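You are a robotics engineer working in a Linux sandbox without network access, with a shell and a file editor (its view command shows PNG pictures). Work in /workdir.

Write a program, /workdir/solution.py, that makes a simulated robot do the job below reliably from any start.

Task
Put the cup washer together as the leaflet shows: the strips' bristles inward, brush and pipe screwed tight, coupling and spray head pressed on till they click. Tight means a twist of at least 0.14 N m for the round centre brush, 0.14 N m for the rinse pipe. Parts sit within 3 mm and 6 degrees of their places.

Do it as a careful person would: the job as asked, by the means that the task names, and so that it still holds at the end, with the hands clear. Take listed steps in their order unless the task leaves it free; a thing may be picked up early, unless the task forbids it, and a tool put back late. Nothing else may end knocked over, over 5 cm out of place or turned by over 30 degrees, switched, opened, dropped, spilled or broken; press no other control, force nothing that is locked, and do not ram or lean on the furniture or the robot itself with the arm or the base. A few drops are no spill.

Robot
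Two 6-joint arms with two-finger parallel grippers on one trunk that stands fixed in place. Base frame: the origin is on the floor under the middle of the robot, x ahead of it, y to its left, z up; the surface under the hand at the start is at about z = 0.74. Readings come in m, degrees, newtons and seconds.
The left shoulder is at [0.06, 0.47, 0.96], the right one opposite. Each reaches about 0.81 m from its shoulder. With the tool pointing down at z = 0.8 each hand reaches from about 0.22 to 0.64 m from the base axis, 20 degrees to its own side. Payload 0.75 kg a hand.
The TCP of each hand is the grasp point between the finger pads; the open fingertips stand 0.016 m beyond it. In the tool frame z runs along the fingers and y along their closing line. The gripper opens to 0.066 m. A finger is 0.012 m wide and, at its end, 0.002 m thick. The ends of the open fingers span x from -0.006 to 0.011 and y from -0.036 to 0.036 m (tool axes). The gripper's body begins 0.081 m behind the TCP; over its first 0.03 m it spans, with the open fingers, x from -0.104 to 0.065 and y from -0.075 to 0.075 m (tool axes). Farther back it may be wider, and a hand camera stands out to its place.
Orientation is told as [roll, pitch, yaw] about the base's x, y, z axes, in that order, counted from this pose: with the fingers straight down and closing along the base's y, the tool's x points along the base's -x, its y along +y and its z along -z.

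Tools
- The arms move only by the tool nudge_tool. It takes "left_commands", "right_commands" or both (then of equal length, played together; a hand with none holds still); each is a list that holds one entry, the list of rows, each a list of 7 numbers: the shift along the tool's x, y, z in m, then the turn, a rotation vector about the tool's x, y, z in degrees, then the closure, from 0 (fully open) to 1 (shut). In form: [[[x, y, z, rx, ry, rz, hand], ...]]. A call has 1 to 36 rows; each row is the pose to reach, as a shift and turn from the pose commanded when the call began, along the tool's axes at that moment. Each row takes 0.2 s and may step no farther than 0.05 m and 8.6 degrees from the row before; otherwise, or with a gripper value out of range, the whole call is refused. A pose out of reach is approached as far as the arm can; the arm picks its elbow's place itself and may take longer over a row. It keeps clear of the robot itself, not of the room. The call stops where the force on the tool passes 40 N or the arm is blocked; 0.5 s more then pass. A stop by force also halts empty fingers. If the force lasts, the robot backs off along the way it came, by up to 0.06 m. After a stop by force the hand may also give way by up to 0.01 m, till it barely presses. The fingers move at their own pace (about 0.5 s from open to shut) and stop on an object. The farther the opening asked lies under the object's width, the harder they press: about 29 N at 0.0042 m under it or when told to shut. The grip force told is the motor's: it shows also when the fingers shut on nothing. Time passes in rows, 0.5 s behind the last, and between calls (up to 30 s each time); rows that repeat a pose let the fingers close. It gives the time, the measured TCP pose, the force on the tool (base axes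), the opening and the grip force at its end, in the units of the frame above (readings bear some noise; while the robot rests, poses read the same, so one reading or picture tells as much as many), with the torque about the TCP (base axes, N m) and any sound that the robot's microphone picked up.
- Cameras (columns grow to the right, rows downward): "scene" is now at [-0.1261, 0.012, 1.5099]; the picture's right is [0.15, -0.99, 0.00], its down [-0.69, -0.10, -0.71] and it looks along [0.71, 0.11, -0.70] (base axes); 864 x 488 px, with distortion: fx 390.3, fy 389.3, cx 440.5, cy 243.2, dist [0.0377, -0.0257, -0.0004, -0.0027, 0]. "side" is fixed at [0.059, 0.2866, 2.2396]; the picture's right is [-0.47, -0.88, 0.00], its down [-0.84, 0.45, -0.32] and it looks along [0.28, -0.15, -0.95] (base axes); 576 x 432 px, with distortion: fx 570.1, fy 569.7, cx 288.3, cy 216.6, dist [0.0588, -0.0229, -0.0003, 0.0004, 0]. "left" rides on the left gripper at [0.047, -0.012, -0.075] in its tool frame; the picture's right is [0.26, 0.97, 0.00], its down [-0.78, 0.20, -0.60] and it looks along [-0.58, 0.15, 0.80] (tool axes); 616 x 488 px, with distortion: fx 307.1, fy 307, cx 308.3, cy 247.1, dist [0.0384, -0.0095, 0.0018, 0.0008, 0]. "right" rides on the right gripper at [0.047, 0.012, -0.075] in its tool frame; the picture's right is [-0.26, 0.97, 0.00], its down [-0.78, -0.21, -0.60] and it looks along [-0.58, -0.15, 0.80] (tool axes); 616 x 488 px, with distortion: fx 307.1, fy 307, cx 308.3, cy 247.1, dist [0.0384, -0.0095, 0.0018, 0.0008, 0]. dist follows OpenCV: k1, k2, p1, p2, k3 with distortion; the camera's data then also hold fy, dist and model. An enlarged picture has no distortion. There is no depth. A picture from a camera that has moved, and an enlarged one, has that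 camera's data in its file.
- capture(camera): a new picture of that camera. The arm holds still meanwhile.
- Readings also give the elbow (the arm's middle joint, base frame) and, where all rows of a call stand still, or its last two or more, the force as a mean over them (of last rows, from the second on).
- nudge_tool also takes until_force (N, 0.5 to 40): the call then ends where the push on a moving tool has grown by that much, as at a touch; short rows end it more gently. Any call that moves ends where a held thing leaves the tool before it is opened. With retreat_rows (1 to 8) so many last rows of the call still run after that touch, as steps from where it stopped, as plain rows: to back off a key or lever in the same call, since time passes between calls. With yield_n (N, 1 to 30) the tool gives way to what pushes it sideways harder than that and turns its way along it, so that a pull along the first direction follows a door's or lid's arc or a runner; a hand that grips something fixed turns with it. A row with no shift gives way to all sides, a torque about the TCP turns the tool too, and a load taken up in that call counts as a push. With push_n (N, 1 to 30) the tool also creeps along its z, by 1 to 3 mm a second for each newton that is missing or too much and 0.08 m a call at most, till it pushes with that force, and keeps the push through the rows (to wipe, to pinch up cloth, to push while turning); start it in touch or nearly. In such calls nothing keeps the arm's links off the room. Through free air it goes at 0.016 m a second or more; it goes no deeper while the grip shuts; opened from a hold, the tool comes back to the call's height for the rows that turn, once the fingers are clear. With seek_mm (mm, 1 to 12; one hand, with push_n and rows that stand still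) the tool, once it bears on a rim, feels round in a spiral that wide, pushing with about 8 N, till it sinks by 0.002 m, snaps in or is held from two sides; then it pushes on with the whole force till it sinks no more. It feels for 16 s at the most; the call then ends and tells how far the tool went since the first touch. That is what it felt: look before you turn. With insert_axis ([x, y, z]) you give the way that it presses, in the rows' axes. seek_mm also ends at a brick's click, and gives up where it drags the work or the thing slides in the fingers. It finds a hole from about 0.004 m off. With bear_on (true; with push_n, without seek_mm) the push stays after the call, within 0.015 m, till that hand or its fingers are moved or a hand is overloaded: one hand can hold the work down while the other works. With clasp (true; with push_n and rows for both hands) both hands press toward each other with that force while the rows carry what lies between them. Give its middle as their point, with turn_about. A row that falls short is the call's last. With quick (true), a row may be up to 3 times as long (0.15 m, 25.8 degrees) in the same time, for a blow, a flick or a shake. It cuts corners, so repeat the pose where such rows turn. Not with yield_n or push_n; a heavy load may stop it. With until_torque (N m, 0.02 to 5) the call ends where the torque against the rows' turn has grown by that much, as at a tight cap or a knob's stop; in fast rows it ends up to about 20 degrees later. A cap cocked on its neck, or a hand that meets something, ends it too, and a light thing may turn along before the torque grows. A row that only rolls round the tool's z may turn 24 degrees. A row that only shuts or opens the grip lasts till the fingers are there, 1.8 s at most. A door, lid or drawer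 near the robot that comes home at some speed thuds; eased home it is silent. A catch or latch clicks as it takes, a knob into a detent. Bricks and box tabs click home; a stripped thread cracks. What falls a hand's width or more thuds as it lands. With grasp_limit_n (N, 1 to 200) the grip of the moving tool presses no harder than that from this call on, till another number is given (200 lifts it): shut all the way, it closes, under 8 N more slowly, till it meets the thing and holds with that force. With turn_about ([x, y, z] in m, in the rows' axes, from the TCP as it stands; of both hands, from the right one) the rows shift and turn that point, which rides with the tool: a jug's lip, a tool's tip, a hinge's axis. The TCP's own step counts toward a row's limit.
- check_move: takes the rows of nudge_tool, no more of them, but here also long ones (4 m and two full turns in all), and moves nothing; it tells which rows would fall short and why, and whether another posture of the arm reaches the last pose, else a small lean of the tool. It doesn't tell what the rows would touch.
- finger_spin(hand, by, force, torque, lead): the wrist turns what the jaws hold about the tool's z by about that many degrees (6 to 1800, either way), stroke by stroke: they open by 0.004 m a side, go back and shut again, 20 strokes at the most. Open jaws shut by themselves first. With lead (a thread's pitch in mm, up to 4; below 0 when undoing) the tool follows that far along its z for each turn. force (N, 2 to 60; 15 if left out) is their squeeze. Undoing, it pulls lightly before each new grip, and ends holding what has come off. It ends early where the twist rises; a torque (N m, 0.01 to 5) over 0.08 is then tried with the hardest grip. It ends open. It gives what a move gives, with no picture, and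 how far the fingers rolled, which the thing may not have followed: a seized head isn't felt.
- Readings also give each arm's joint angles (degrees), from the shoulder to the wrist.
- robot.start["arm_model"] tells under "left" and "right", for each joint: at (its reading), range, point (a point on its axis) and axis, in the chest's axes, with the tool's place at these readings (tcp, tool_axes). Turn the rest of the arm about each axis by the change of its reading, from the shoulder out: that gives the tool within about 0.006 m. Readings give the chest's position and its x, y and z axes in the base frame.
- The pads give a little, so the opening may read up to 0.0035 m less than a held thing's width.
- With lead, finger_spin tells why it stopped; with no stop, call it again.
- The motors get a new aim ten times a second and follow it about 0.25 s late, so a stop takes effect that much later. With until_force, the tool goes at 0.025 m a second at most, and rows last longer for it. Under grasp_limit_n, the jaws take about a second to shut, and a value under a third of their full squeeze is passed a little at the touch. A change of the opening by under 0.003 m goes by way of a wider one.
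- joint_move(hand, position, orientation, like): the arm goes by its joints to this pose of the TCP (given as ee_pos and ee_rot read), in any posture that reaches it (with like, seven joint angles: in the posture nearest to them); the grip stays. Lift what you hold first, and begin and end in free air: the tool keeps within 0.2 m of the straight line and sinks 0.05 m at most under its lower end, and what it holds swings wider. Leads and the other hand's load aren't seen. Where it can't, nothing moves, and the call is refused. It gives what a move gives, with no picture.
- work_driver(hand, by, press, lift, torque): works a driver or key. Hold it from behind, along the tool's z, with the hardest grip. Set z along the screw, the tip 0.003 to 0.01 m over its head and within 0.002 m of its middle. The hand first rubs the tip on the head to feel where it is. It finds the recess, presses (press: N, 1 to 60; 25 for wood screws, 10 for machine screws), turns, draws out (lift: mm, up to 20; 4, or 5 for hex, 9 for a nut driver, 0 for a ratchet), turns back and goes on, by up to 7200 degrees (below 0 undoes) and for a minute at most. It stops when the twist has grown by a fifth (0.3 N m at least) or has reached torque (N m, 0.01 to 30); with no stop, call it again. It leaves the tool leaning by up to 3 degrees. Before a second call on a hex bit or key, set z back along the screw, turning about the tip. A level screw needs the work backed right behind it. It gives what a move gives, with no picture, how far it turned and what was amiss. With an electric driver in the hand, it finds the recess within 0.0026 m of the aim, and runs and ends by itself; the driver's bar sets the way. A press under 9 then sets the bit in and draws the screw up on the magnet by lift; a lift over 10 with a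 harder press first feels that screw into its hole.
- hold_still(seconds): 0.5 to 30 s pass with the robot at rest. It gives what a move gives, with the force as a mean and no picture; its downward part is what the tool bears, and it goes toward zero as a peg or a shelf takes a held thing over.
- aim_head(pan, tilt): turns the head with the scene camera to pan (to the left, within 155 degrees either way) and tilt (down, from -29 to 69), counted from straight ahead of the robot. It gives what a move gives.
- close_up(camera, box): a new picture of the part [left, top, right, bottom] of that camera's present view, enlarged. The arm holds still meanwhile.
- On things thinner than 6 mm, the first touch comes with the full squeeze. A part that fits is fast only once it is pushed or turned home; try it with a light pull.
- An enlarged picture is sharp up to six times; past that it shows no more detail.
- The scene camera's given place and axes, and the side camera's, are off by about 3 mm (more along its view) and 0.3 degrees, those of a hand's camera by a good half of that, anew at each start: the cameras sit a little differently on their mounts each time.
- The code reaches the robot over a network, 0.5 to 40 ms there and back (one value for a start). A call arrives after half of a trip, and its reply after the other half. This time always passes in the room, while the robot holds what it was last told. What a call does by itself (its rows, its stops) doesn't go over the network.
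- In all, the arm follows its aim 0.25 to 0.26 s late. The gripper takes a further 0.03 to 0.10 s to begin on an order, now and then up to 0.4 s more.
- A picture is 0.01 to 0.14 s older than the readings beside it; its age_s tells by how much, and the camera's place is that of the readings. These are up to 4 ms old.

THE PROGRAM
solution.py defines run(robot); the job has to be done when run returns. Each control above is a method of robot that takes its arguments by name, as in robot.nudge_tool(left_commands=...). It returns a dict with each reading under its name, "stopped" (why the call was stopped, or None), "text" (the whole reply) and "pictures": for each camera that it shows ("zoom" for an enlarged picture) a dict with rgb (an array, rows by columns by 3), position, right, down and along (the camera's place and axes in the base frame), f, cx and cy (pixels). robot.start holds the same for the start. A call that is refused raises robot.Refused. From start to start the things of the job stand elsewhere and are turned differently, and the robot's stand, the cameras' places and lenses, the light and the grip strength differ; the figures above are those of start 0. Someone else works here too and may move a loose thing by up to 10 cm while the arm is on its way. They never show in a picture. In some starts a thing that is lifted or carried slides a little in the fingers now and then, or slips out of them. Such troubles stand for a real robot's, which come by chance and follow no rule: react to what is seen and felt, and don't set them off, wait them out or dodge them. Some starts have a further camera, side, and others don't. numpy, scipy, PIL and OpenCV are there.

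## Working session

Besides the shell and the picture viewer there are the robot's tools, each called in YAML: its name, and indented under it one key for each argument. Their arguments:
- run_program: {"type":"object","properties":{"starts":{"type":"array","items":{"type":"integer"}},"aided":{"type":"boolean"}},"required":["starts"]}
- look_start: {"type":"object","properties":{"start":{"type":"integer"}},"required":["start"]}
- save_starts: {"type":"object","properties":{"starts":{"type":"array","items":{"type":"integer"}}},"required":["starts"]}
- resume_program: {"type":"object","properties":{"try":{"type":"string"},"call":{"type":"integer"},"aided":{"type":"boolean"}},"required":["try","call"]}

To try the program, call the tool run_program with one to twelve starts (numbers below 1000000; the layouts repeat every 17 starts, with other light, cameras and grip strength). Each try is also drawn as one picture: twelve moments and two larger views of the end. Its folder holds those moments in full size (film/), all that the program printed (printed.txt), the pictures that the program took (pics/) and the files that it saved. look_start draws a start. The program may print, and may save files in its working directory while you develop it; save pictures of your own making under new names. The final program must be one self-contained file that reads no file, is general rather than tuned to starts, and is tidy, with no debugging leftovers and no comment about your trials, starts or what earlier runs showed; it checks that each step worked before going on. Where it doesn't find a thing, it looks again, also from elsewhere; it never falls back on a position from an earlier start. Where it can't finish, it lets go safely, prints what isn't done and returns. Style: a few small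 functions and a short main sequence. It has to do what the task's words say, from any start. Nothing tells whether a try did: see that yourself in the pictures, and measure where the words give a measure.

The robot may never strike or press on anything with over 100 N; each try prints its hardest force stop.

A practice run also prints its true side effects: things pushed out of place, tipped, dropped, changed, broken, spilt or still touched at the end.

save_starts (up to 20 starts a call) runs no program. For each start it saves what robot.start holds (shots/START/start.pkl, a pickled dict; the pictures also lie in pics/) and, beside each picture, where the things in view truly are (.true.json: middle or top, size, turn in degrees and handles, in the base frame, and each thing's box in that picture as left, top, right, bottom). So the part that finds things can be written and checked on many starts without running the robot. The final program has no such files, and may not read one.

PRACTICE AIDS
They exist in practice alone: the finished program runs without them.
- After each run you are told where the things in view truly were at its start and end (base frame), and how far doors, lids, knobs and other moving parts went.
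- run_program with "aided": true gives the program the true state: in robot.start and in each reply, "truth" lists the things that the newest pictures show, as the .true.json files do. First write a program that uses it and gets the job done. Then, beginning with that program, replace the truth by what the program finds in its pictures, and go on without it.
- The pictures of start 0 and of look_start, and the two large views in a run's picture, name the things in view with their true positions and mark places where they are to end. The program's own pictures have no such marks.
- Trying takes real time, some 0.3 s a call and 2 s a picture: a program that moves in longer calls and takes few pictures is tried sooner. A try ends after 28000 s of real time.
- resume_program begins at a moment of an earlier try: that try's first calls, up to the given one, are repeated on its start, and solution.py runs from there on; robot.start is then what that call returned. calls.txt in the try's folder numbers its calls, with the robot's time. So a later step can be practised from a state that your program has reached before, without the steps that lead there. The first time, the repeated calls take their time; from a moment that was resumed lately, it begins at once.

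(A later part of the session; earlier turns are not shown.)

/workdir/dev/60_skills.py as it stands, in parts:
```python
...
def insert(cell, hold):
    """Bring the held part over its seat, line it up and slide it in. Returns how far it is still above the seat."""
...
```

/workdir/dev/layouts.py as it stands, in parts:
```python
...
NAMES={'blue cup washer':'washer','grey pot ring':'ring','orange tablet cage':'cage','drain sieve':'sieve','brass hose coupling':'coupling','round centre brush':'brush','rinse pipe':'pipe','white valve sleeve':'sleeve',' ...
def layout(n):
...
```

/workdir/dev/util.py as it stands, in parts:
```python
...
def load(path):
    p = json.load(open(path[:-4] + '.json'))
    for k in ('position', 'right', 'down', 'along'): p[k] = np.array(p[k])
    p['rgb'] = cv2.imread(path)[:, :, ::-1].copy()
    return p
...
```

```bash
cd /workdir; cat dev/50_plan.py dev/60_skills.py dev/e7.py dev/log.py dev/tools.py dev/shownotes.py dev/build.sh
```

```text
# ---------------------------------------------------------------- choosing grasps

ALOFT = TABLE + 0.21


@dataclass
class Kind:
    """How a kind of part is held and where it goes, in millimetres."""
    width: float  # between the fingers
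    tips: float  # height of the fingertips on the part
    seat: tuple  # its foot in the washer's frame
    depth: float  # how far it slides into its seat
    folds: int = 24  # how often it looks the same in one turn
    pull: float = 0  # how far it must be drawn out of its stand


KINDS = {
    "cage": Kind(24, 19, (*CAGE, 32), 14),
    "sieve": Kind(12, 11.5, (*SIEVE, 32), 8.5),
    "coupling": Kind(28, 4, (*NIPPLE, 38.5), 19),
    "brush": Kind(26, 128, (*POT, 39.5), 15.5, pull=16),
    "strip": Kind(24, 123, (*POT, 34), 118, folds=1, pull=20),
    "ring": Kind(21, 12, (*POT, 146), 8),
    "pipe": Kind(13, 95, (*STUD, 44), 15, pull=16),
    "sleeve": Kind(24, 6, (*STUD, 64), 105),
    "rest": Kind(26, 3.5, (*STUD, 90), 79, folds=4),
    "head": Kind(24, 3.5, (*STUD, 155), 14),
}


class Part:
    def __init__(self, name, channel=0):
        self.name, self.kind, self.shape = name, KINDS[name], SHAPES[name]
        self.seat = shift(*MM * np.array(self.kind.seat))
        if name == "strip":
            self.seat = self.seat @ turn(z=45 + 90 * channel) @ shift(x=0.052) @ turn(z=180)
        self.pose, self.placed = None, False
        self.spins = np.array([turn(z=360 * k / self.kind.folds) for k in range(self.kind.folds)])

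    def grasps(self):
        """The TCP poses on the part, each with its tilt and the width that it spans."""
        headings = {"strip": (0, 90, 180, 270), "rest": (45,), "ring": (90, 270)}.get(self.name, (0,))
        at = (0.058 if self.name == "ring" else 0, 0, self.kind.tips * MM)
        for heading, tilt in itertools.product(headings, range(-30, 61, 10)):
            width = 6 if self.name == "strip" and heading % 180 else self.kind.width
            yield pinch(at, heading, tilt), tilt, width * MM


def pinch(point, heading, tilt):
    """The TCP pose whose pads lie on the vertical through a point, with their lowest corner as high as the point."""
    pose = tool_at(point, heading, tilt) @ shift(-0.003, 0, -0.007)
    return shift(z=point[2] - apply(pose, [(0, 0, 0.016), (0.008, 0, 0.016)])[:, 2].min()) @ pose


def block_points(low, high):
    """Points about a centimetre apart on the faces of a box (millimetres)."""
    points = np.array(list(itertools.product(*(np.linspace(a, b, int(2 + (b - a) / 14)) for a, b in zip(low, high)))))
    return points[((points == low) | (points == high)).any(1)]


BODY = MM * np.vstack([block_points(*corners) for corners in (
    ((-30, -75, -108), (30, 75, -81)), ((30, -22, -100), (66, 22, -72)),
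    ((-104, -24, -150), (-55, 24, -100)), ((-30, -32, -235), (30, 32, -120)))])


def hand_points(opening):
    """Points on the hand in the tool's frame, and the margin that each is to keep."""
    tips = [(0, 0, 16), (8, 0, 16), (0, 2, 16), (8, 2, 16)]
    finger = np.linspace(tips, [(-28, 3, -52), (29, 3, -52), (-28, 28, -52), (29, 28, -52)], 10).reshape(-1, 3) * MM
    points = np.vstack([finger + (0, opening / 2, 0), finger * (1, -1, 1) - (0, opening / 2, 0), BODY])
    return points, np.interp(points[:, 2], (-0.08, 0.016), (0.008, 0.0018))


def clearance(poses, points, margins, bodies):
    """By how many times their margins (up to three) the points keep off the bodies, for each pose."""
    points = points @ np.swapaxes(poses[:, :3, :3], 1, 2) + poses[:, None, :3, 3]
    nearest = np.full(points.shape[:2], 1.0)
    for shape, pose in bodies:
        cloud = apply(pose, np.vstack(shape.clouds))
        close = ((points > cloud.min(0) - 0.025) & (points < cloud.max(0) + 0.025)).all(-1)
        if close.any():
            nearest[close] = np.minimum(nearest[close], shape.distance(apply(inv(pose), points[close])))
    return np.minimum(nearest / margins, 3).min(1)


def comfort(side, poses, rise, opening, bodies):
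    """How good it is to come straight down by rise to each pose; -inf where it can't be done."""
    slack = np.minimum(leeway(side, poses), leeway(side, shift(z=rise) @ poses))
    room, able = np.full(len(poses), 3.0), slack > 0
    for height in np.arange(0, rise + 0.03, 0.02):
        if able.any():
            room[able] = np.minimum(room[able], clearance(shift(z=height) @ poses[able], *hand_points(opening), bodies))
            able &= room > 1
    return np.where(able, np.minimum(slack, 15) / 5 + room - np.abs(inverse(side, poses)[:, 3]) / 60, -np.inf)


def aloft(side, pose, load=0.0):
    """The pose from which the hand, with a load that hangs so far below it, can swing over everything."""
    pose = shift(z=max(ALOFT + max(load, 0.02) - pose[2, 3], 0)) @ pose
    inward = unit((SHOULDER[side] - pose[:3, 3]) * (1, 1, 0))
    return next((near for near in (shift(*inward * k * 0.01) @ pose for k in range(25)) if inverse(side, near)[2] > LOWEST[2]), pose)


def highest(side, pose, load=0.0):
    """The pose as far straight above this one as the arm reaches, up to the height for swinging."""
    rises = np.linspace(max(ALOFT + max(load, 0.02) - pose[2, 3], 0), 0, 20)
    return next((up for up in (shift(z=rise) @ pose for rise in rises) if leeway(side, up) > 0), pose)


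# ---------------------------------------------------------------- picking and placing

GAPE = 0.016


class Cell:
    """The robot and all that is known of the things on the table."""

    def __init__(self, robot):
        self.robot = robot
        self.arms = {side: Arm(robot, side) for side in SHOULDER}
        self.rig = Rig(robot, self.arms)
        self.parts = [Part(name, k) for name in KINDS for k in range(4 if name == "strip" else 1)]
        self.stands = []

    def bodies(self, but=None):
        """The parts and stands as (shape, pose) pairs."""
        poses = [self.rig.washer @ part.seat if part.placed else part.pose for part in self.parts]
        return [(part.shape, pose) for part, pose in zip(self.parts, poses) if part is not but and pose is not None] + self.stands

    def obstacles(self, but=None):
        return [TABLE_TOP, (WASHER, self.rig.washer), *self.bodies(but)]


@dataclass
class Hold:
    """A part in a hand: grasp is the TCP's pose on the part, spin the part's turn in its seat."""
    arm: Arm
    part: Part
    grasp: np.ndarray
    width: float
    spin: np.ndarray

    @property
    def pose(self):
        return self.arm.pose @ inv(self.grasp)


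def choose_hold(cell, part, goal, depth, sides=tuple(SHOULDER)):
    """The best way for one hand to take the part and bring it down on goal, and the part's pose to match; or None."""
    options, obstacles = [], cell.obstacles(part)
    for side, (grasp, tilt, width) in itertools.product(sides, part.grasps()):
        pick = comfort(side, part.pose @ part.spins @ grasp, part.kind.pull * MM + 0.02, width + GAPE, obstacles)
        if pick.max() > -np.inf:
            place = comfort(side, goal @ part.spins @ grasp, depth + 0.015, width + GAPE / 2, obstacles)
            hold = Hold(cell.arms[side], part, grasp, width, part.spins[place.argmax()])
            options.append((pick.max() + place.max() - abs(tilt - 12) / 15, hold, part.pose @ part.spins[pick.argmax()]))
    score, hold, pose = max(options, key=lambda option: option[0], default=(-np.inf, None, None))
    if score == -np.inf:
        return None
    part.pose = pose
    return hold


def rise(arm, load=0.0):
    """Go straight up, then to where the arm can swing."""
    top = highest(arm.side, arm.pose, load)
    arm.follow(arm.track(top, 0.03) + [inverse(arm.side, aloft(arm.side, top, load))])


def come_over(arm, goal, load=0.0):
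    """Swing over a pose and come straight down to it."""
    top = highest(arm.side, goal, load)
    count = int((top[2, 3] - goal[2, 3]) / 0.03) + 2
    descent = [shift(z=height) @ goal for height in np.linspace(top[2, 3] - goal[2, 3], 0, count)]
    arm.follow([inverse(arm.side, pose) for pose in (aloft(arm.side, top, load), *descent)])


def withdraw(arm):
    rise(arm)
    arm.swing(arm.home)


def around(shape, pose, margin):
    cloud = apply(pose, np.vstack(shape.clouds))
    return np.vstack([cloud + margin * step for step in ring_of(4)])


def spot(cell, hold, reach):
    """Find the loose part anew with the hand's camera, up to reach from where it was thought to be."""
    part, arm = hold.part, hold.arm
    view = cell.rig.look(arm.side, around(part.shape, part.pose, reach + 0.01), least=0.5)
    others, middle = cell.obstacles(part)[1:], apply(part.pose, (0, 0, part.kind.tips * MM))
    pixels = view.f * reach / norm(middle - view.pose[:3, 3])
    guesses = [shift(*view.on_plane(view.project(middle) + step, middle[2]) - middle) @ part.pose
               for step in best_shifts(part.shape, part.pose, view, pixels, others)]
    lean = 1.5 if part.kind.pull else 0.2
    sigma = np.array([reach, reach, 0.001, lean, lean, 4 * (part.kind.folds < 24)])
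    fits = [fit(part.shape, guess, [view], sigma, middle, others, part.pose) for guess in guesses + [part.pose]]
    pose, share, _ = max(fits, key=lambda result: result[1])
    note("spot", view, part, pose, share)
    if share < 0.3:
        raise Trouble(f"the {part.name} is not where it was seen")
    part.pose = pose


def pick(cell, hold):
    arm, part = hold.arm, hold.part
    arm.closure = 1 - (hold.width + GAPE) / OPENING
    top = np.vstack(part.shape.clouds)[:, 2].max() - part.kind.tips * MM
    come_over(arm, shift(z=top + 0.02) @ part.pose @ hold.grasp)
    spot(cell, hold, 0.012)
    arm.settle(shift(z=top + 0.002) @ part.pose @ hold.grasp, 0.002)
    spot(cell, hold, 0.004)
    arm.settle(part.pose @ hold.grasp, 0.0016)
    hold.grasp = inv(part.pose) @ arm.pose
    arm.grip(0)
    note("width", arm.width, hold.width)
    if abs(arm.width + 0.001 - hold.width) > 0.004:
        raise Trouble(f"the fingers missed the {part.name}")
    hold.grasp = hold.grasp @ shift(y=0) 
    arm.line(shift(z=part.kind.pull * MM + 0.015) @ arm.pose, 0.008)
    part.pose = None
    rise(arm, hold.grasp[2, 3])


def sight(cell, hold, goal):
    """Measure, in one picture, the held part and the washer. Returns the hand's pose that puts the part on goal (washer's frame)."""
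    arm, part, rig = hold.arm, hold.part, cell.rig
    view = rig.look(arm.side, np.vstack([around(part.shape, pose, 0.04) for pose in (hold.pose, rig.washer @ goal)]), least=0.6)
    hand = view.pose @ inv(rig.camera_in_hand(arm.side))
    prior = hand @ inv(hold.grasp)
    sigma = np.array([0.002, 0.002, 0.001, 1.5, 1.5, 2 * (part.kind.folds < 24)])
    pose, share, _ = fit(part.shape, prior, [view], sigma, hand[:3, 3])
    note("held", view, part, pose, share, prior)
    if share < 0.25:
        raise Trouble(f"the {part.name} is not seen in the fingers")
    hold.grasp, before = inv(pose) @ hand, view.pose
    share = rig.lock(view, [(part.shape, pose), *cell.bodies(part)])
    pose = view.pose @ inv(before) @ pose
    note("lock", view, part, pose, share, rig.washer, goal)
    return rig.washer @ goal @ inv(pose) @ arm.pose


def insert(cell, hold):
    """Bring the held part over its seat, line it up and slide it in. Returns how far it is still above the seat."""
    arm, part = hold.arm, hold.part
    seat, depth = part.seat @ hold.spin, part.kind.depth * MM
    come_over(arm, shift(z=depth + 0.015) @ cell.rig.washer @ seat @ hold.grasp, hold.grasp[2, 3])
    home = sight(cell, hold, seat)
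    for attempt in range(4):
        arm.settle(shift(z=depth + 0.003) @ home)
        home = sight(cell, hold, seat)
        arm.settle(shift(z=depth + 0.002) @ home, 0.0009, 4)
        note("hover", gap(arm.pose, home))
        arm.line(shift(z=depth - 0.007) @ home, 0.003, free=False)
        note("entered", gap(arm.pose, home), arm.reply[arm.side + "_contact_force"])
        if arm.pose[2, 3] - home[2, 3] < depth - 0.0035:
            break
        home = sight(cell, hold, seat)
    else:
        raise Trouble(f"the {part.name} does not go in")
    home = shift(*(arm.pose - home)[:2, 3]) @ home
    arm.line(shift(z=-0.003) @ home, 0.006, free=False)
    note("down", gap(arm.pose, home), arm.reply[arm.side + "_contact_force"], arm.reply["text"][-200:])
    return home


def press(arm, force):
    here = arm.read + arm.offset
    arm.follow([here] * 6, np.outer(np.linspace(0.2, 1, 6), -force * UP), free=False)


def release(hold):
    hold.arm.follow([hold.arm.read + hold.arm.offset], free=False)
    hold.arm.grip(hold.width + GAPE / 2)


def scene_look(rig):
    v = rig.look('scene', apply(rig.washer, MM * np.array([(x, y, z) for x in (-230, 230) for y in (-160, 160) for z in (0, 170)])))
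    rig.place_washer(find_washer(v)); return rig.lock(v)
def calibrate(cell):
    for side, arm in cell.arms.items():
        c = cell.rig.washer[:3, 3]; h = bearing(c - SHOULDER[side])
        pose = aloft(side, tool_at(c - 0.14 * unit((c - SHOULDER[side]) * (1, 1, 0)), h, 15))
        arm.swing(pose); v = cell.rig.look(side); print('calib', side, round(cell.rig.lock(v, cell.bodies()), 2), arm.offset); arm.swing(arm.home)
def begin(robot):
    global ARMS
    cell = Cell(robot); ARMS = cell.arms; rig = cell.rig
    for a in cell.arms.values(): a.reset(a.home)
    robot.aim_head(pan=0, tilt=50)
    v = rig.look('scene'); rig.place_washer(find_washer(v))
    for name in KINDS:
        for part, pose in zip([p for p in cell.parts if p.name == name], true_poses(robot, name)): part.pose = pose
    scene_look(rig); calibrate(cell)
    return cell
def run(robot):
    robot = Log(robot)
    try:
        cell = begin(robot)
        for part in cell.parts[:3]:
            hold = choose_hold(cell, part, cell.rig.washer @ part.seat, part.kind.depth * MM)
            if hold is None: print(part.name, 'no hold'); continue
            print(part.name, hold.arm.side, 'tilt', round(np.degrees(np.arccos(-hold.grasp[2, 2]))), inverse(hold.arm.side, part.pose @ hold.grasp).round(), inverse(hold.arm.side, cell.rig.washer @ part.seat @ hold.spin @ hold.grasp).round())
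            try:
                pick(cell, hold); home = insert(cell, hold)
                if part.name == 'coupling':
                    for f in (8, 15, 25):
                        press(hold.arm, f); note('pressed', gap(hold.arm.pose, home), hold.arm.reply[hold.arm.side + '_contact_force'], hold.arm.reply['text'][-120:])
                sight(cell, hold, part.seat @ hold.spin); part.placed = True
            except Trouble as e: print('TROUBLE', e)
            release(hold); withdraw(hold.arm)
        scene_look(cell.rig)
    finally:
        robot.save()


import pickle
class Log:
    def __init__(self, robot):
        self.robot, self.start, self.Refused, self.log = robot, robot.start, robot.Refused, []
        global LOG
        LOG = self
        self.truth = robot.start.get('truth')
        self.add('start', {}, robot.start)
    def add(self, name, kw, r):
        d = {k: v for k, v in r.items() if k != 'pictures'}
        d['pictures'] = {c: {k: v for k, v in p.items() if k != 'rgb'} for c, p in (r.get('pictures') or {}).items()}
        self.log.append((name, kw, d))
        if r.get('truth'): self.truth = r['truth']
    def __getattr__(self, name):
        def call(**kw):
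            r = getattr(self.robot, name)(**kw)
            self.add(name, kw, r)
            return r
        return call
    def save(self):
        pickle.dump(self.log, open('log.pkl', 'wb')); pickle.dump(NOTES, open('notes.pkl', 'wb'))
    def true(self, name):
        return [t for t in self.truth if name in t['name']]
np.set_printoptions(precision=2, suppress=True, linewidth=200)

NOTES = []
def g6(g): return np.round(np.asarray(g) * [1e3, 1e3, 1e3, 1, 1, 1], 1)
def note(tag, *a):
    n = len(LOG.log) - 1
    if a and isinstance(a[0], View):
        view, part, pose, share = a[:4]
        NOTES.append(dict(tag=tag, n=n, name=part.name, cam=view.pose, pose=pose, share=share, width=ARMS[view.name].width if view.name in ARMS else None, hand=view.hand and view.hand[1], extra=a[4:]))
        if tag == 'spot': print(n, ' spot', part.name, round(share, 2), g6(gap(part.pose, pose)))
        elif tag == 'held': print(n, ' held', round(share, 2), g6(gap(a[4], pose)), end='')
        elif tag == 'lock': print(' lock', round(share, 2), 'part in seat', g6(gap(np.eye(4), inv(a[4] @ a[5]) @ pose)))
        else: print(n, '', tag, part.name, round(share, 2))
    else: print(n, '', tag, *[g6(x) if isinstance(x, np.ndarray) and x.shape == (6,) else x for x in a])
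TRUE = {'cage': 'tablet cage', 'sieve': 'sieve', 'coupling': 'coupling', 'brush': 'centre brush', 'strip': 'brush strip', 'ring': 'pot ring', 'pipe': 'rinse pipe', 'sleeve': 'valve sleeve', 'rest': 'cup rest', 'head': 'spray head'}
def true_poses(robot, name):
    ts = [t for t in robot.true(TRUE[name]) if 'holder' not in t['name']]
    return [shift(*t['centre'][:2], t['foot_top_z'][0]) @ turn(z=t['yaw'] - 90 * (name == 'strip')) @ shift(x=-0.009 * (name == 'strip')) for t in ts]
import sys; sys.path.insert(0,'/workdir/dev')
from util import *
import time
for _f in sorted(glob.glob('/workdir/dev/[0-8][0-9]_*.py')): exec(open(_f).read())
np.set_printoptions(precision=2, suppress=True, linewidth=200)
def draw(view,items,name=None,scale=1,gamma=1):
    im=cv2.resize(view.rgb[:,:,::-1],None,fx=scale,fy=scale,interpolation=cv2.INTER_CUBIC); im=(255*(im/255)**gamma).astype(np.uint8)
    for k,(sh,pose) in enumerate(items):
        _,px,_,_=visible_edges(sh,pose,view,[i for j,i in enumerate(items) if j!=k])
        for u,v in (px+0.5)*scale-0.5: cv2.circle(im,(int(u*16),int(v*16)),13,(0,0,255) if sh is WASHER else (255,255,0),-1,cv2.LINE_AA,4)
    if name: cv2.imwrite(name,im)
    return im
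def show(g): return np.round(np.asarray(g)*[1e3,1e3,1e3,1,1,1],1)
# shownotes.py run cols n1 n2 ... : overlays of the fits noted at those calls -> view/a.png
from tools import *
def pics_of(run):
    L=pickle.load(open(run+'/log.pkl','rb')); files=sorted(glob.glob(run+'/pics/*_zoom.png')); calls=[n for n,l in enumerate(L) if l[0]=='close_up']
    off=len(files)-len(calls)
    return L,dict(zip(calls,files[off:]))
def view_of(nt,files):
    v=View(load(files[nt['n']])); v.pose=nt['cam']
    if nt['hand'] is not None: v.hand=hand_shape(nt['width']),nt['hand']
    return v
if __name__=='__main__':
    run=glob.glob(f'runs/{sys.argv[1]}*')[0]; cols=int(sys.argv[2]); L,files=pics_of(run); N=pickle.load(open(run+'/notes.pkl','rb')); tiles=[]
    for n in map(int,sys.argv[3:]):
        nts=[x for x in N if x['n']==n]
        if nts:
            nt=nts[-1]; v=view_of(nt,files); items=[(SHAPES[nt['name']],nt['pose'])]+([(WASHER,nt['extra'][0])] if nt['tag'] in('lock','check') else []); im=draw(v,items)
        else: im=cv2.imread(files[n])
        im=cv2.resize(im,(int(im.shape[1]*488/im.shape[0]),488))[:,:864]; cv2.putText(im,str(n),(5,18),0,0.6,(0,255,255),2); tiles.append(im)
    w=max(t.shape[1] for t in tiles); tiles=[np.pad(t,((0,0),(0,w-t.shape[1]),(0,0))) for t in tiles]; tiles+=[tiles[0]*0]*(-len(tiles)%cols)
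    M=np.vstack([np.hstack(tiles[i:i+cols]) for i in range(0,len(tiles),cols)]); s=min(1,1700/M.shape[1]); cv2.imwrite('view/a.png',cv2.resize(M,None,fx=s,fy=s,interpolation=cv2.INTER_AREA))
#!/bin/bash
# build.sh [dev file...]: final modules, plus the log wrapper and an experiment if named
cd /workdir
if [ $# -gt 0 ]; then cat dev/[0-8][0-9]_*.py dev/log.py "$@" > solution.py; else cat dev/[0-9][0-9]_*.py > solution.py; fi
python3 -m py_compile solution.py && wc -l solution.py
```

```bash
cd /workdir; cat runs/011_start1/printed.txt | head -80; python3 dev/shownotes.py 011 3 13 25 35 51 61 66 82 95 118; cat dev/e6.py; cat dev/layouts.py
```

```text
calib left 0.88 [ 0.   -0.03 -0.17  1.28 -0.29 -0.15]
calib right 0.85 [ 0.76 -0.11 -0.21 -1.06 -1.72 -0.18]
cage right tilt 50 [ 71.  63.  54. -37.  17.  45.] [  31.   48.   79.   54.   71. -123.]
13  spot cage 0.32 [ 7.9  8.3  2.  -0.   0.  -0. ]
17  spot cage 0.33 [ 0.5 -0.3  2.9 -0.  -0.   0. ]
21  width 0.0218 0.024
25  held 0.64 [ 3.4 -2.4  0.4 -2.3 -2.1 -0. ] lock 0.47 part in seat [-7.  -5.7 29.9  0.5  4.4 -0.8]
29  held 0.78 [ 2.  -2.  -0.   2.6  1.5 -0. ] lock 0.53 part in seat [-1.7 -1.1 17.3 -0.7 -4.1 -0.8]
32  hover [  0.6   0.4 -15.9   0.1  -0.2   0.1]
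33  entered [-0.1 -1.1 -7.7  0.1 -0.2  0.2] [0.8, -0.2, -0.3]
34  down [-0.2 -0.7 -1.5 -0.1 -0.3 -0.1] [-4.5, -5.3, 5.6] ts allow a turn about the tool's z of: [290.0, -50.0]
chest position: [-0.0001, -0.0, 0.9599]
chest axes: [[1.0, 0.0, 0.0001], [0.0, 1.0, 0.0001], [-0.0001, -0.0001, 1.0]]
head pan, tilt: [-0.1, 49.9]
35  held 0.76 [ 0.4 -0.6  0.2  0.6  0.8 -0. ] lock 0.58 part in seat [ 1.3 -0.8  0.7  0.1 -1.2 -0.1]
sieve right tilt 10 [ 54.  29. 111.  -1.  30.   3.] [ 40.  28. 103.  -1.  39.   4.]
41  spot sieve 0.75 [ 5.4  2.5 -0.2  0.  -0.  -0. ]
44  spot sieve 0.69 [-0.4 -0.1 -0.1  0.  -0.  -0. ]
47  width 0.0106 0.012
51  held 0.63 [ 1.3 -0.8  0.2 -1.  -0.5 -0. ] lock 0.83 part in seat [-1.9 -0.8 25.3 -1.3  0.2  0.1]
53  held 0.63 [ 0.  -0.7 -0.1 -0.7 -0.1 -0. ] lock 0.85 part in seat [ 0.2 -2.1 10.7 -0.8  0.3 -0.2]
56  hover [ -0.1   0.  -10.9  -0.2  -0.1   0. ]
57  entered [-1.1 -1.  -7.  -0.2  0.2 -0.1] [-4.4, -4.5, 6.3]
58  held 0.61 [ 0.6  0.4 -0.6  0.2 -0.6 -0. ] lock 0.81 part in seat [ 2.6  0.4  6.6 -0.3 -1.   0. ]
61  held 0.7 [ 0.1 -0.2 -0.2  0.2 -0.2 -0. ] lock 0.84 part in seat [-0.6 -0.  10.7  0.3 -0.1 -0.1]
63  hover [ -0.4  -0.6 -10.3  -0.1   0.2   0.4]
64  entered [-0.3 -0.3 -2.5 -0.   0.1 -0. ] [-0.4, 0.5, 0.1]
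65  down [-0.6 -0.5  0.2 -0.2  0.2 -0. ] [0.1, -1.4, 5.0] joints allow a turn about the tool's z of: [170.0, -170.0]
chest position: [-0.0001, 0.0001, 0.9599]
chest axes: [[1.0, 0.0, 0.0001], [0.0, 1.0, 0.0], [-0.0001, 0.0, 1.0]]
head pan, tilt: [-0.1, 49.9]
66  held 0.62 [ 1.1  0.4 -0.2  0.3 -1.   0. ] lock 0.82 part in seat [ 2.4 -0.2 -0.3 -0.4 -1.3  0.1]
coupling right tilt 20 [ 68.  48.  76. -15.  40.  40.] [33. 38. 87.  2. 35. -5.]
72  spot coupling 0.62 [4.6 2.  1.8 0.1 0.1 0. ]
75  spot coupling 0.6 [-0.1  0.2  0.6  0.1  0.  -0. ]
78  width 0.0266 0.028
82  held 0.61 [ 1.1 -2.4  0.3 -0.9 -0.1  0. ] lock 0.82 part in seat [-1.8 -0.4 34.5 -0.3  0.4  0.1]
86  held 0.64 [-0.3  0.1  0.4  1.7  0.4 -0. ] lock 0.86 part in seat [-0.4  0.5 22.7  1.5 -0.6  0.1]
89  hover [  0.2  -0.  -21.5  -0.1  -0.1   0. ]
90  entered [  0.   -0.5 -16.2   0.   -0.1  -0.1] [-5.3, -5.2, 5.6]
91  held 0.67 [-0.2 -0.2  0.2 -0.7  0.8  0. ] lock 0.87 part in seat [-0.4  0.3 16.2 -0.1  1.4 -0. ]
95  held 0.67 [ 0.  -0.1  0.  -0.1  0.1  0. ] lock 0.86 part in seat [-0.3  0.4 20.7  0.2  0.2  0.2]
98  hover [ -0.    0.6 -20.5   0.1  -0.1   0.2]
99  entered [ -2.1  -1.1 -19.7  -0.3   0.8  -0.1] [-0.7, -1.4, 1.8]
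100  held 0.67 [-0.  -0.   0.   0.  -0.1  0. ] lock 0.88 part in seat [ 2.4 -0.6 19.5 -0.4 -0.7 -0.1]
104  held 0.68 [ 0.  -0.1  0.  -0.  -0.  -0. ] lock 0.83 part in seat [ 0.2 -0.1 23.2 -0.3 -0.3  0.4]
108  hover [ -0.6  -1.  -21.1  -0.2   0.1  -0. ]
109  entered [ -0.5  -0.9 -17.3  -0.1   0.1  -0.1] [-6.0, -3.0, 5.3]
110  held 0.66 [-0.1 -0.1  0.1 -0.5  0.6  0. ] lock 0.86 part in seat [ 0.6  0.3 17.6 -0.2  0.8  0.1]
114  held 0.66 [ 0.  -0.   0.  -0.1  0.  -0. ] lock 0.85 part in seat [-0.2 -0.7 20.5 -0.1  0.1  0.1]
116  hover [  0.1   0.8 -20.8   0.1  -0.1   0.1]
117  entered [ -0.2  -0.3 -17.7  -0.2   0.1  -0.1] [-1.0, -1.3, 2.9]
118  held 0.64 [-0.  -0.  -0.  -0.1  0.1  0. ] lock 0.85 part in seat [ 0.4  0.1 17.4  0.1 -0.1  0.1]
TROUBLE the coupling does not go in
HITCH = {'cage': (CAGE, 46, 16), 'sieve': (SIEVE, 40.5, 19), 'boss': (STUD, 44, 13), 'nipple': (NIPPLE, 54, 7.5)}
def scene_look(rig):
    rig.lenses['scene'].pose = rig.true_camera('scene', rig.head, rig.state)
    v = rig.look('scene', apply(rig.washer, MM * np.array([(x, y, z) for x in (-230, 230) for y in (-160, 160) for z in (0, 170)])))
    W = find_washer(v); rig.place_washer(W); return rig.lock(v)
def tow(robot, rig, side, hitch, move, spin):
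    a = rig.arms[side]; at, top, r = HITCH[hitch]
    P = apply(rig.washer, MM * np.array([*at, 32 + 3.5 + 15 if hitch != 'nipple' else 57]))
    opts = [(h, t) for h in range(0, 360, 15) for t in (0, 10, 20, 30, 40)]
    poses = np.array([tool_at(P, h, t) @ shift(z=-0.016) for h, t in opts]); poses[:, :3, 3] = P - [0, 0, 0.015] - 0.016 * poses[:, :3, 2] - 0.004 * poses[:, :3, 0] + [0, 0, 0.001]
    ends = twist(np.r_[move, 0, 0, 0, spin], P) @ poses
    lee = np.minimum(np.minimum(leeway(side, poses), leeway(side, ends)), leeway(side, shift(z=0.07) @ poses))
    pot = Shape().tube(64.3, 32, 154, POT)
    clr = clearance(poses, 2 * r * MM + 0.016, [(pot, rig.washer)])
    score = np.minimum(lee, 12) + 600 * clr - 0.2 * np.array(opts)[:, 1] - 0.02 * np.abs(inverse(side, poses)[:, 5]) - 100 * (lee < 0) - 100 * (clr < 0.005)
    k = score.argmax(); g = inv(rig.washer) @ poses[k]; print(side, hitch, 'grasp', opts[k], 'lee', lee[k].round(), 'clr', clr[k].round(3))
    if score[k] < -50: return
    a.closure = 1 - (2 * r * MM + 0.018) / OPENING
    hi = shift(z=0.2) @ poses[k]
    while leeway(side, hi) < 0: hi = shift(*(0.01 * unit((SHOULDER[side] - P) * [1, 1, 0]))) @ hi
    a.swing(hi)
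    for dz in (0.07, 0.03):
        a.line(shift(z=dz) @ rig.washer @ g, step=0.03); v = rig.look(side); p0 = v.pose; s = rig.lock(v); print('  lock', round(s, 2), gap(p0, v.pose) * [1e3, 1e3, 1e3, 1, 1, 1], a.offset)
    a.settle(shift(z=0.015) @ rig.washer @ g); a.line(rig.washer @ g); a.grip(0); print('  width', a.width, 'err', gap(a.pose, rig.washer @ g) * [1e3, 1e3, 1e3, 1, 1, 1])
    rig.look(side)
    w0 = robot.true('washer')[0]; start = a.pose; goal = twist(np.r_[move, 0, 0, 0, spin], P) @ start
    F = 13 * unit(np.r_[move, 0])
    for it in range(3):
        path = a.track(goal, 0.008); path = [a.read + a.offset] * 4 + path + path[-1:] * 4
        pushes = np.outer(np.r_[0.4, 0.7, 0.9, np.ones(len(path) - 7), 1, 1, 1, 1], F)
        a.follow(path, pushes, free=False); e = gap(a.pose, goal)
        print('  towed: left', e * [1e3, 1e3, 1e3, 1, 1, 1], 'F', a.reply[side + '_contact_force'], a.reply[side + '_moment'], 'w', a.width, a.reply['stopped'])
        if norm(e[:2]) < 0.008 or a.reply['stopped']: break
        F = (norm(F) + 2) * unit(e[:3] * [1, 1, 0])
    a.follow([a.read + a.offset] * 3, np.outer([0.6, 0.3, 0], F), free=False)
    a.grip(2 * r * MM + 0.018); a.line(shift(z=0.07) @ a.pose, step=0.03)
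    hi = shift(z=0.13) @ a.pose
    while leeway(side, hi) < 0: hi = shift(*(0.01 * unit((SHOULDER[side] - P) * [1, 1, 0]))) @ hi
    a.swing(hi); a.swing(a.home)
    s = scene_look(rig); w1 = robot.true('washer')[0]
    print('  true', w0['centre'][:2], w0['yaw'], '->', w1['centre'][:2], w1['yaw'], 'est', rig.state[-1], round(s, 2))

def run(robot):
    robot = Log(robot)
    try:
        arms = {s: Arm(robot, s) for s in ('left', 'right')}; rig = Rig(robot, arms)
        for a in arms.values(): a.reset(a.home)
        robot.aim_head(pan=0, tilt=50)
        v = rig.look('scene'); rig.head = v.given; rig.place_washer(find_washer(v)); print(scene_look(rig), rig.state[-1], robot.true('washer'))
        if rig.state[-1, 0] > 0.6:
            tow(robot, rig, 'left', 'cage', [-0.10, 0.0], 0)
            tow(robot, rig, 'right', 'nipple', [0.0, -0.07], 15)
        else:
            tow(robot, rig, 'left', 'cage', [-0.07, 0.04], 0)
            tow(robot, rig, 'right', 'sieve', [0.07, -0.01], 20)
            tow(robot, rig, 'right', 'boss', [-0.02, 0.07], 15)
    finally:
        robot.save()
import json, glob, numpy as np
NAMES={'blue cup washer':'washer','grey pot ring':'ring','orange tablet cage':'cage','drain sieve':'sieve','brass hose coupling':'coupling','round centre brush':'brush','rinse pipe':'pipe','white valve sleeve':'sleeve','green cup rest':'rest','yellow spray head':'head','brush strip':'strip','peg holder':'holder'}
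def layout(n):
    seen=[]
    for f in sorted(glob.glob(f'/workdir/shots/{n}/pics/*.true.json')):
        d=json.load(open(f)); d=d if isinstance(d,list) else d.get('things',d)
        for t in d:
            c=t.get('centre') or t.get('top')
            if c and not any(s['name']==t['name'] and np.allclose(s.get('centre') or s.get('top'),c,atol=2e-3) for s in seen): seen.append(t)
    return seen
```

View /workdir/view/a.png

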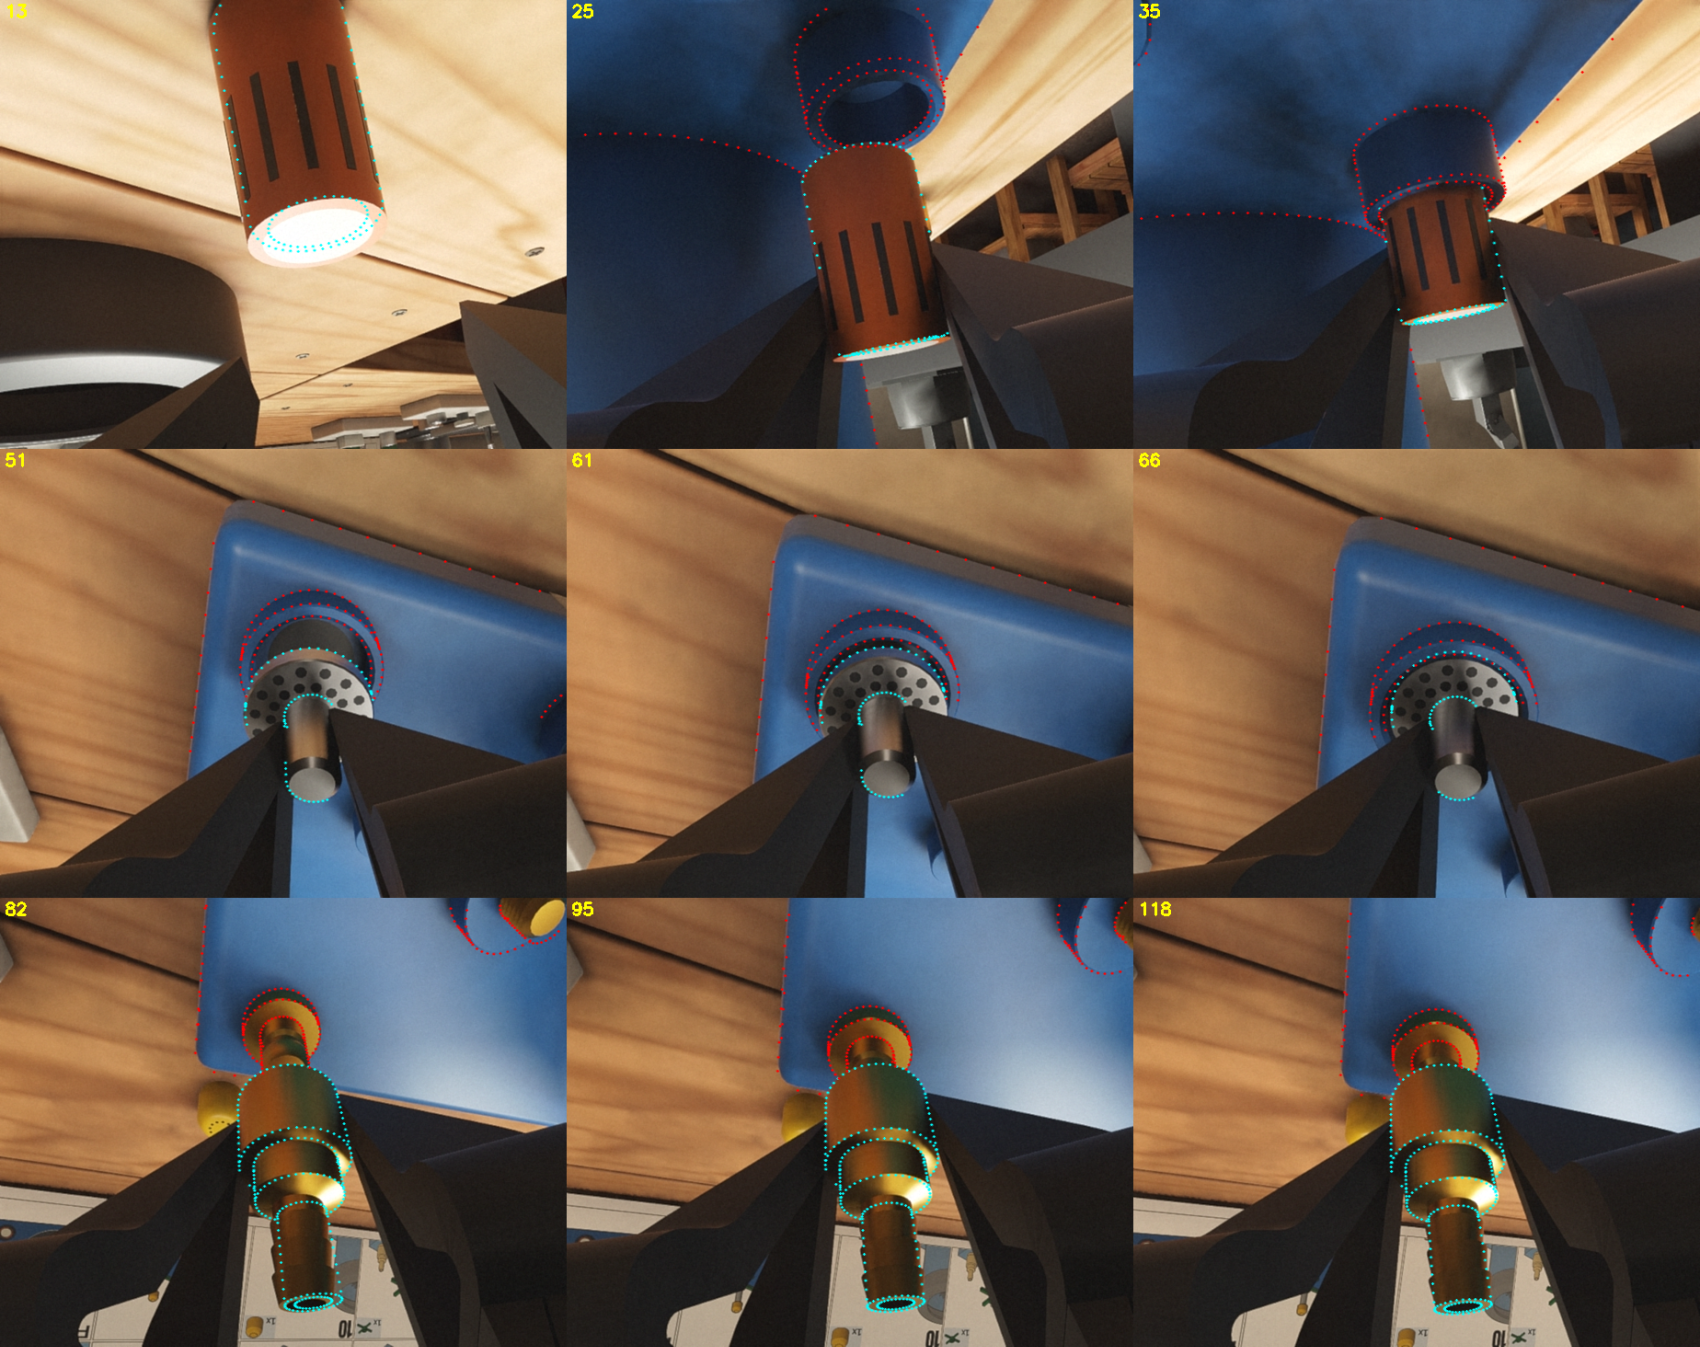

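View /workdir/start0/pics/000_scene.png

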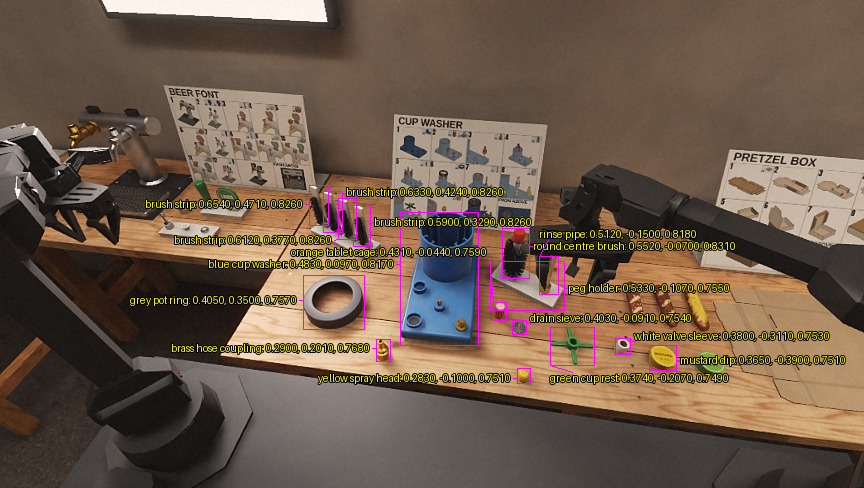

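```bash
cd /workdir; python3 - <<'E'
import sys; sys.path.insert(0,'dev')
from layouts import *
for t in layout(8):
    if t['name'] in NAMES: print({k:v for k,v in t.items() if k!='box'})
E
cat dev/util.py dev/t_parts.py; ls dev/old; python3 - <<'E'
import pickle
L=pickle.load(open('/workdir/runs/011_start1/log.pkl','rb'))
print(L[90][2]['text'][:1500])
E
```

```text
{'name': 'blue cup washer', 'centre': [0.474, 0.133, 0.817], 'size': [0.296, 0.16, 0.154], 'yaw': -86.0, 'tilt': 0, 'foot_top_z': [0.74, 0.894]}
{'name': 'brush strip', 'centre': [0.573, 0.505, 0.826], 'size': [0.024, 0.024, 0.14], 'yaw': -96.0, 'tilt': 2, 'foot_top_z': [0.755, 0.896]}
{'name': 'brush strip', 'centre': [0.568, 0.453, 0.826], 'size': [0.024, 0.024, 0.14], 'yaw': -96.0, 'tilt': 2, 'foot_top_z': [0.755, 0.896]}
{'name': 'brush strip', 'centre': [0.563, 0.402, 0.826], 'size': [0.024, 0.024, 0.14], 'yaw': -96.0, 'tilt': 2, 'foot_top_z': [0.755, 0.896]}
{'name': 'brush strip', 'centre': [0.557, 0.35, 0.826], 'size': [0.024, 0.024, 0.14], 'yaw': -96.0, 'tilt': 2, 'foot_top_z': [0.755, 0.896]}
{'name': 'grey pot ring', 'centre': [0.404, 0.477, 0.757], 'size': [0.137, 0.137, 0.034], 'yaw': -149.0, 'tilt': 0, 'foot_top_z': [0.74, 0.774]}
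{'name': 'drain sieve', 'centre': [0.603, 0.193, 0.754], 'size': [0.03, 0.03, 0.028], 'yaw': -53.0, 'tilt': 0, 'foot_top_z': [0.74, 0.768]}
{'name': 'orange tablet cage', 'centre': [0.352, 0.163, 0.759], 'size': [0.024, 0.024, 0.038], 'yaw': 179.0, 'tilt': 0, 'foot_top_z': [0.74, 0.778]}
{'name': 'white valve sleeve', 'centre': [0.288, -0.221, 0.753], 'size': [0.024, 0.024, 0.026], 'yaw': 99.0, 'tilt': 0, 'foot_top_z': [0.74, 0.766]}
{'name': 'green cup rest', 'centre': [0.372, -0.1, 0.749], 'size': [0.092, 0.092, 0.018], 'yaw': 16.0, 'tilt': 0, 'foot_top_z': [0.74, 0.758]}
{'name': 'round centre brush', 'centre': [0.557, -0.133, 0.831], 'size': [0.056, 0.056, 0.151], 'yaw': 62.0, 'tilt': 0, 'foot_top_z': [0.756, 0.907]}
{'name': 'brass hose coupling', 'centre': [0.345, 0.025, 0.768], 'size': [0.028, 0.028, 0.056], 'yaw': 112.0, 'tilt': 0, 'foot_top_z': [0.74, 0.796]}
{'name': 'rinse pipe', 'centre': [0.514, -0.212, 0.818], 'size': [0.026, 0.026, 0.125], 'yaw': 62.0, 'tilt': 0, 'foot_top_z': [0.756, 0.881]}
{'name': 'yellow spray head', 'centre': [0.277, -0.092, 0.751], 'size': [0.024, 0.024, 0.022], 'yaw': -139.0, 'tilt': 0, 'foot_top_z': [0.74, 0.762]}
{'name': 'peg holder', 'centre': [0.537, -0.17, 0.755], 'size': [0.17, 0.07, 0.031], 'yaw': -118.0, 'tilt': 0, 'foot_top_z': [0.74, 0.771]}
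import json, pickle, glob, os, sys
import numpy as np, cv2
def load(path):
    p = json.load(open(path[:-4] + '.json'))
    for k in ('position', 'right', 'down', 'along'): p[k] = np.array(p[k])
    p['rgb'] = cv2.imread(path)[:, :, ::-1].copy()
    return p
def unproj(p, u, v, z):
    d = p['right'] * (u - p['cx']) / p['f'] + p['down'] * (v - p['cy']) / p['f'] + p['along']
    t = (z - p['position'][2]) / d[2]
    return p['position'] + t * d, t / p['f']
from tools import *
from layouts import *
L=layout(0); tiles=[]
for f,names in (('008',['cage','sieve','brush']),('009',['sieve','rest','sleeve','head']),('010',['ring','coupling']),('007',['strip']),('../../005_start0/pics/007',['pipe'])):
    v=View(load(f'runs/001_start0/pics/{f}_zoom.png'))
    for nm in names:
        t=[t for t in L if NAMES.get(t['name'])==nm][-1]; sh=SHAPES[nm]
        P=shift(*t['centre'][:2],t['foot_top_z'][0])@turn(z=t['yaw']+(-90 if nm=='strip' else 0))
        if nm=='strip': P=P@shift(x=-0.009)
        best=max((fit(sh,shift(*(v.on_plane(v.project(P[:3,3])+d,P[2,3])-P[:3,3]))@P,[v],np.array([.01,.01,0,.1,.1,3])) for d in best_shifts(sh,P,v,20)),key=lambda r:r[1])
        print(nm,round(best[1],2),show(gap(P,best[0])),t['size'],t['foot_top_z'])
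        px=v.project(apply(best[0],np.vstack(sh.clouds))); c=(px.min(0)+px.max(0))/2; h=np.ptp(px,axis=0).max()*0.6; s=200/h
        im=draw(v,[(sh,best[0])],scale=s); tiles.append(cv2.getRectSubPix(im,(400,400),tuple(c*s)))
tiles+=[tiles[0]*0]*(-len(tiles)%4)
cv2.imwrite('view/a.png',np.vstack([np.hstack(tiles[i:i+4]) for i in range(0,len(tiles),4)]))
20_fit_v1.py
base.py
calib_washer.py
e1.py
e2.py
e3.py
e4.py
e5.py
err.pkl
errmodel.py
finger.py
ident.py
ident2.py
look7.py
look7b.py
look8.py
t: 152.4
left_ee_pos: [0.2808, 0.5444, 1.0801]
left_ee_rot: [-1.5, 0.2, 19.8]
left_contact_force: [-0.7, -0.7, -0.4]
left_moment: [-0.01, 0.02, 0.0]
left_gripper_width: 0.0659
left_grasp_force: 0.1
left_joint angles: [-19.9, -23.6, 0.0, 109.6, 1.5, 94.3, 0.0]
left_elbow: [-0.0013, 0.4479, 1.259]
right_ee_pos: [0.5111, -0.1714, 0.8129]
right_ee_rot: [0.2, -17.0, 35.7]
right_contact_force: [-5.3, -5.2, 5.6]
right_moment: [-0.07, 0.12, -0.03]
right_gripper_width: 0.0266
right_grasp_force: 28.2
right_joint angles: [33.1, 37.1, 0.0, 85.0, 1.4, 40.9, -3.6]
right_elbow: [0.251, -0.345, 1.1629]
right joints allow a turn about the tool's z of: [180.0, -170.0]
chest position: [-0.0002, -0.0, 0.9599]
chest axes: [[1.0, 0.0, 0.0002], [0.0, 1.0, 0.0001], [-0.0002, -0.0001, 1.0]]
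head pan, tilt: [-0.1, 49.9]
```

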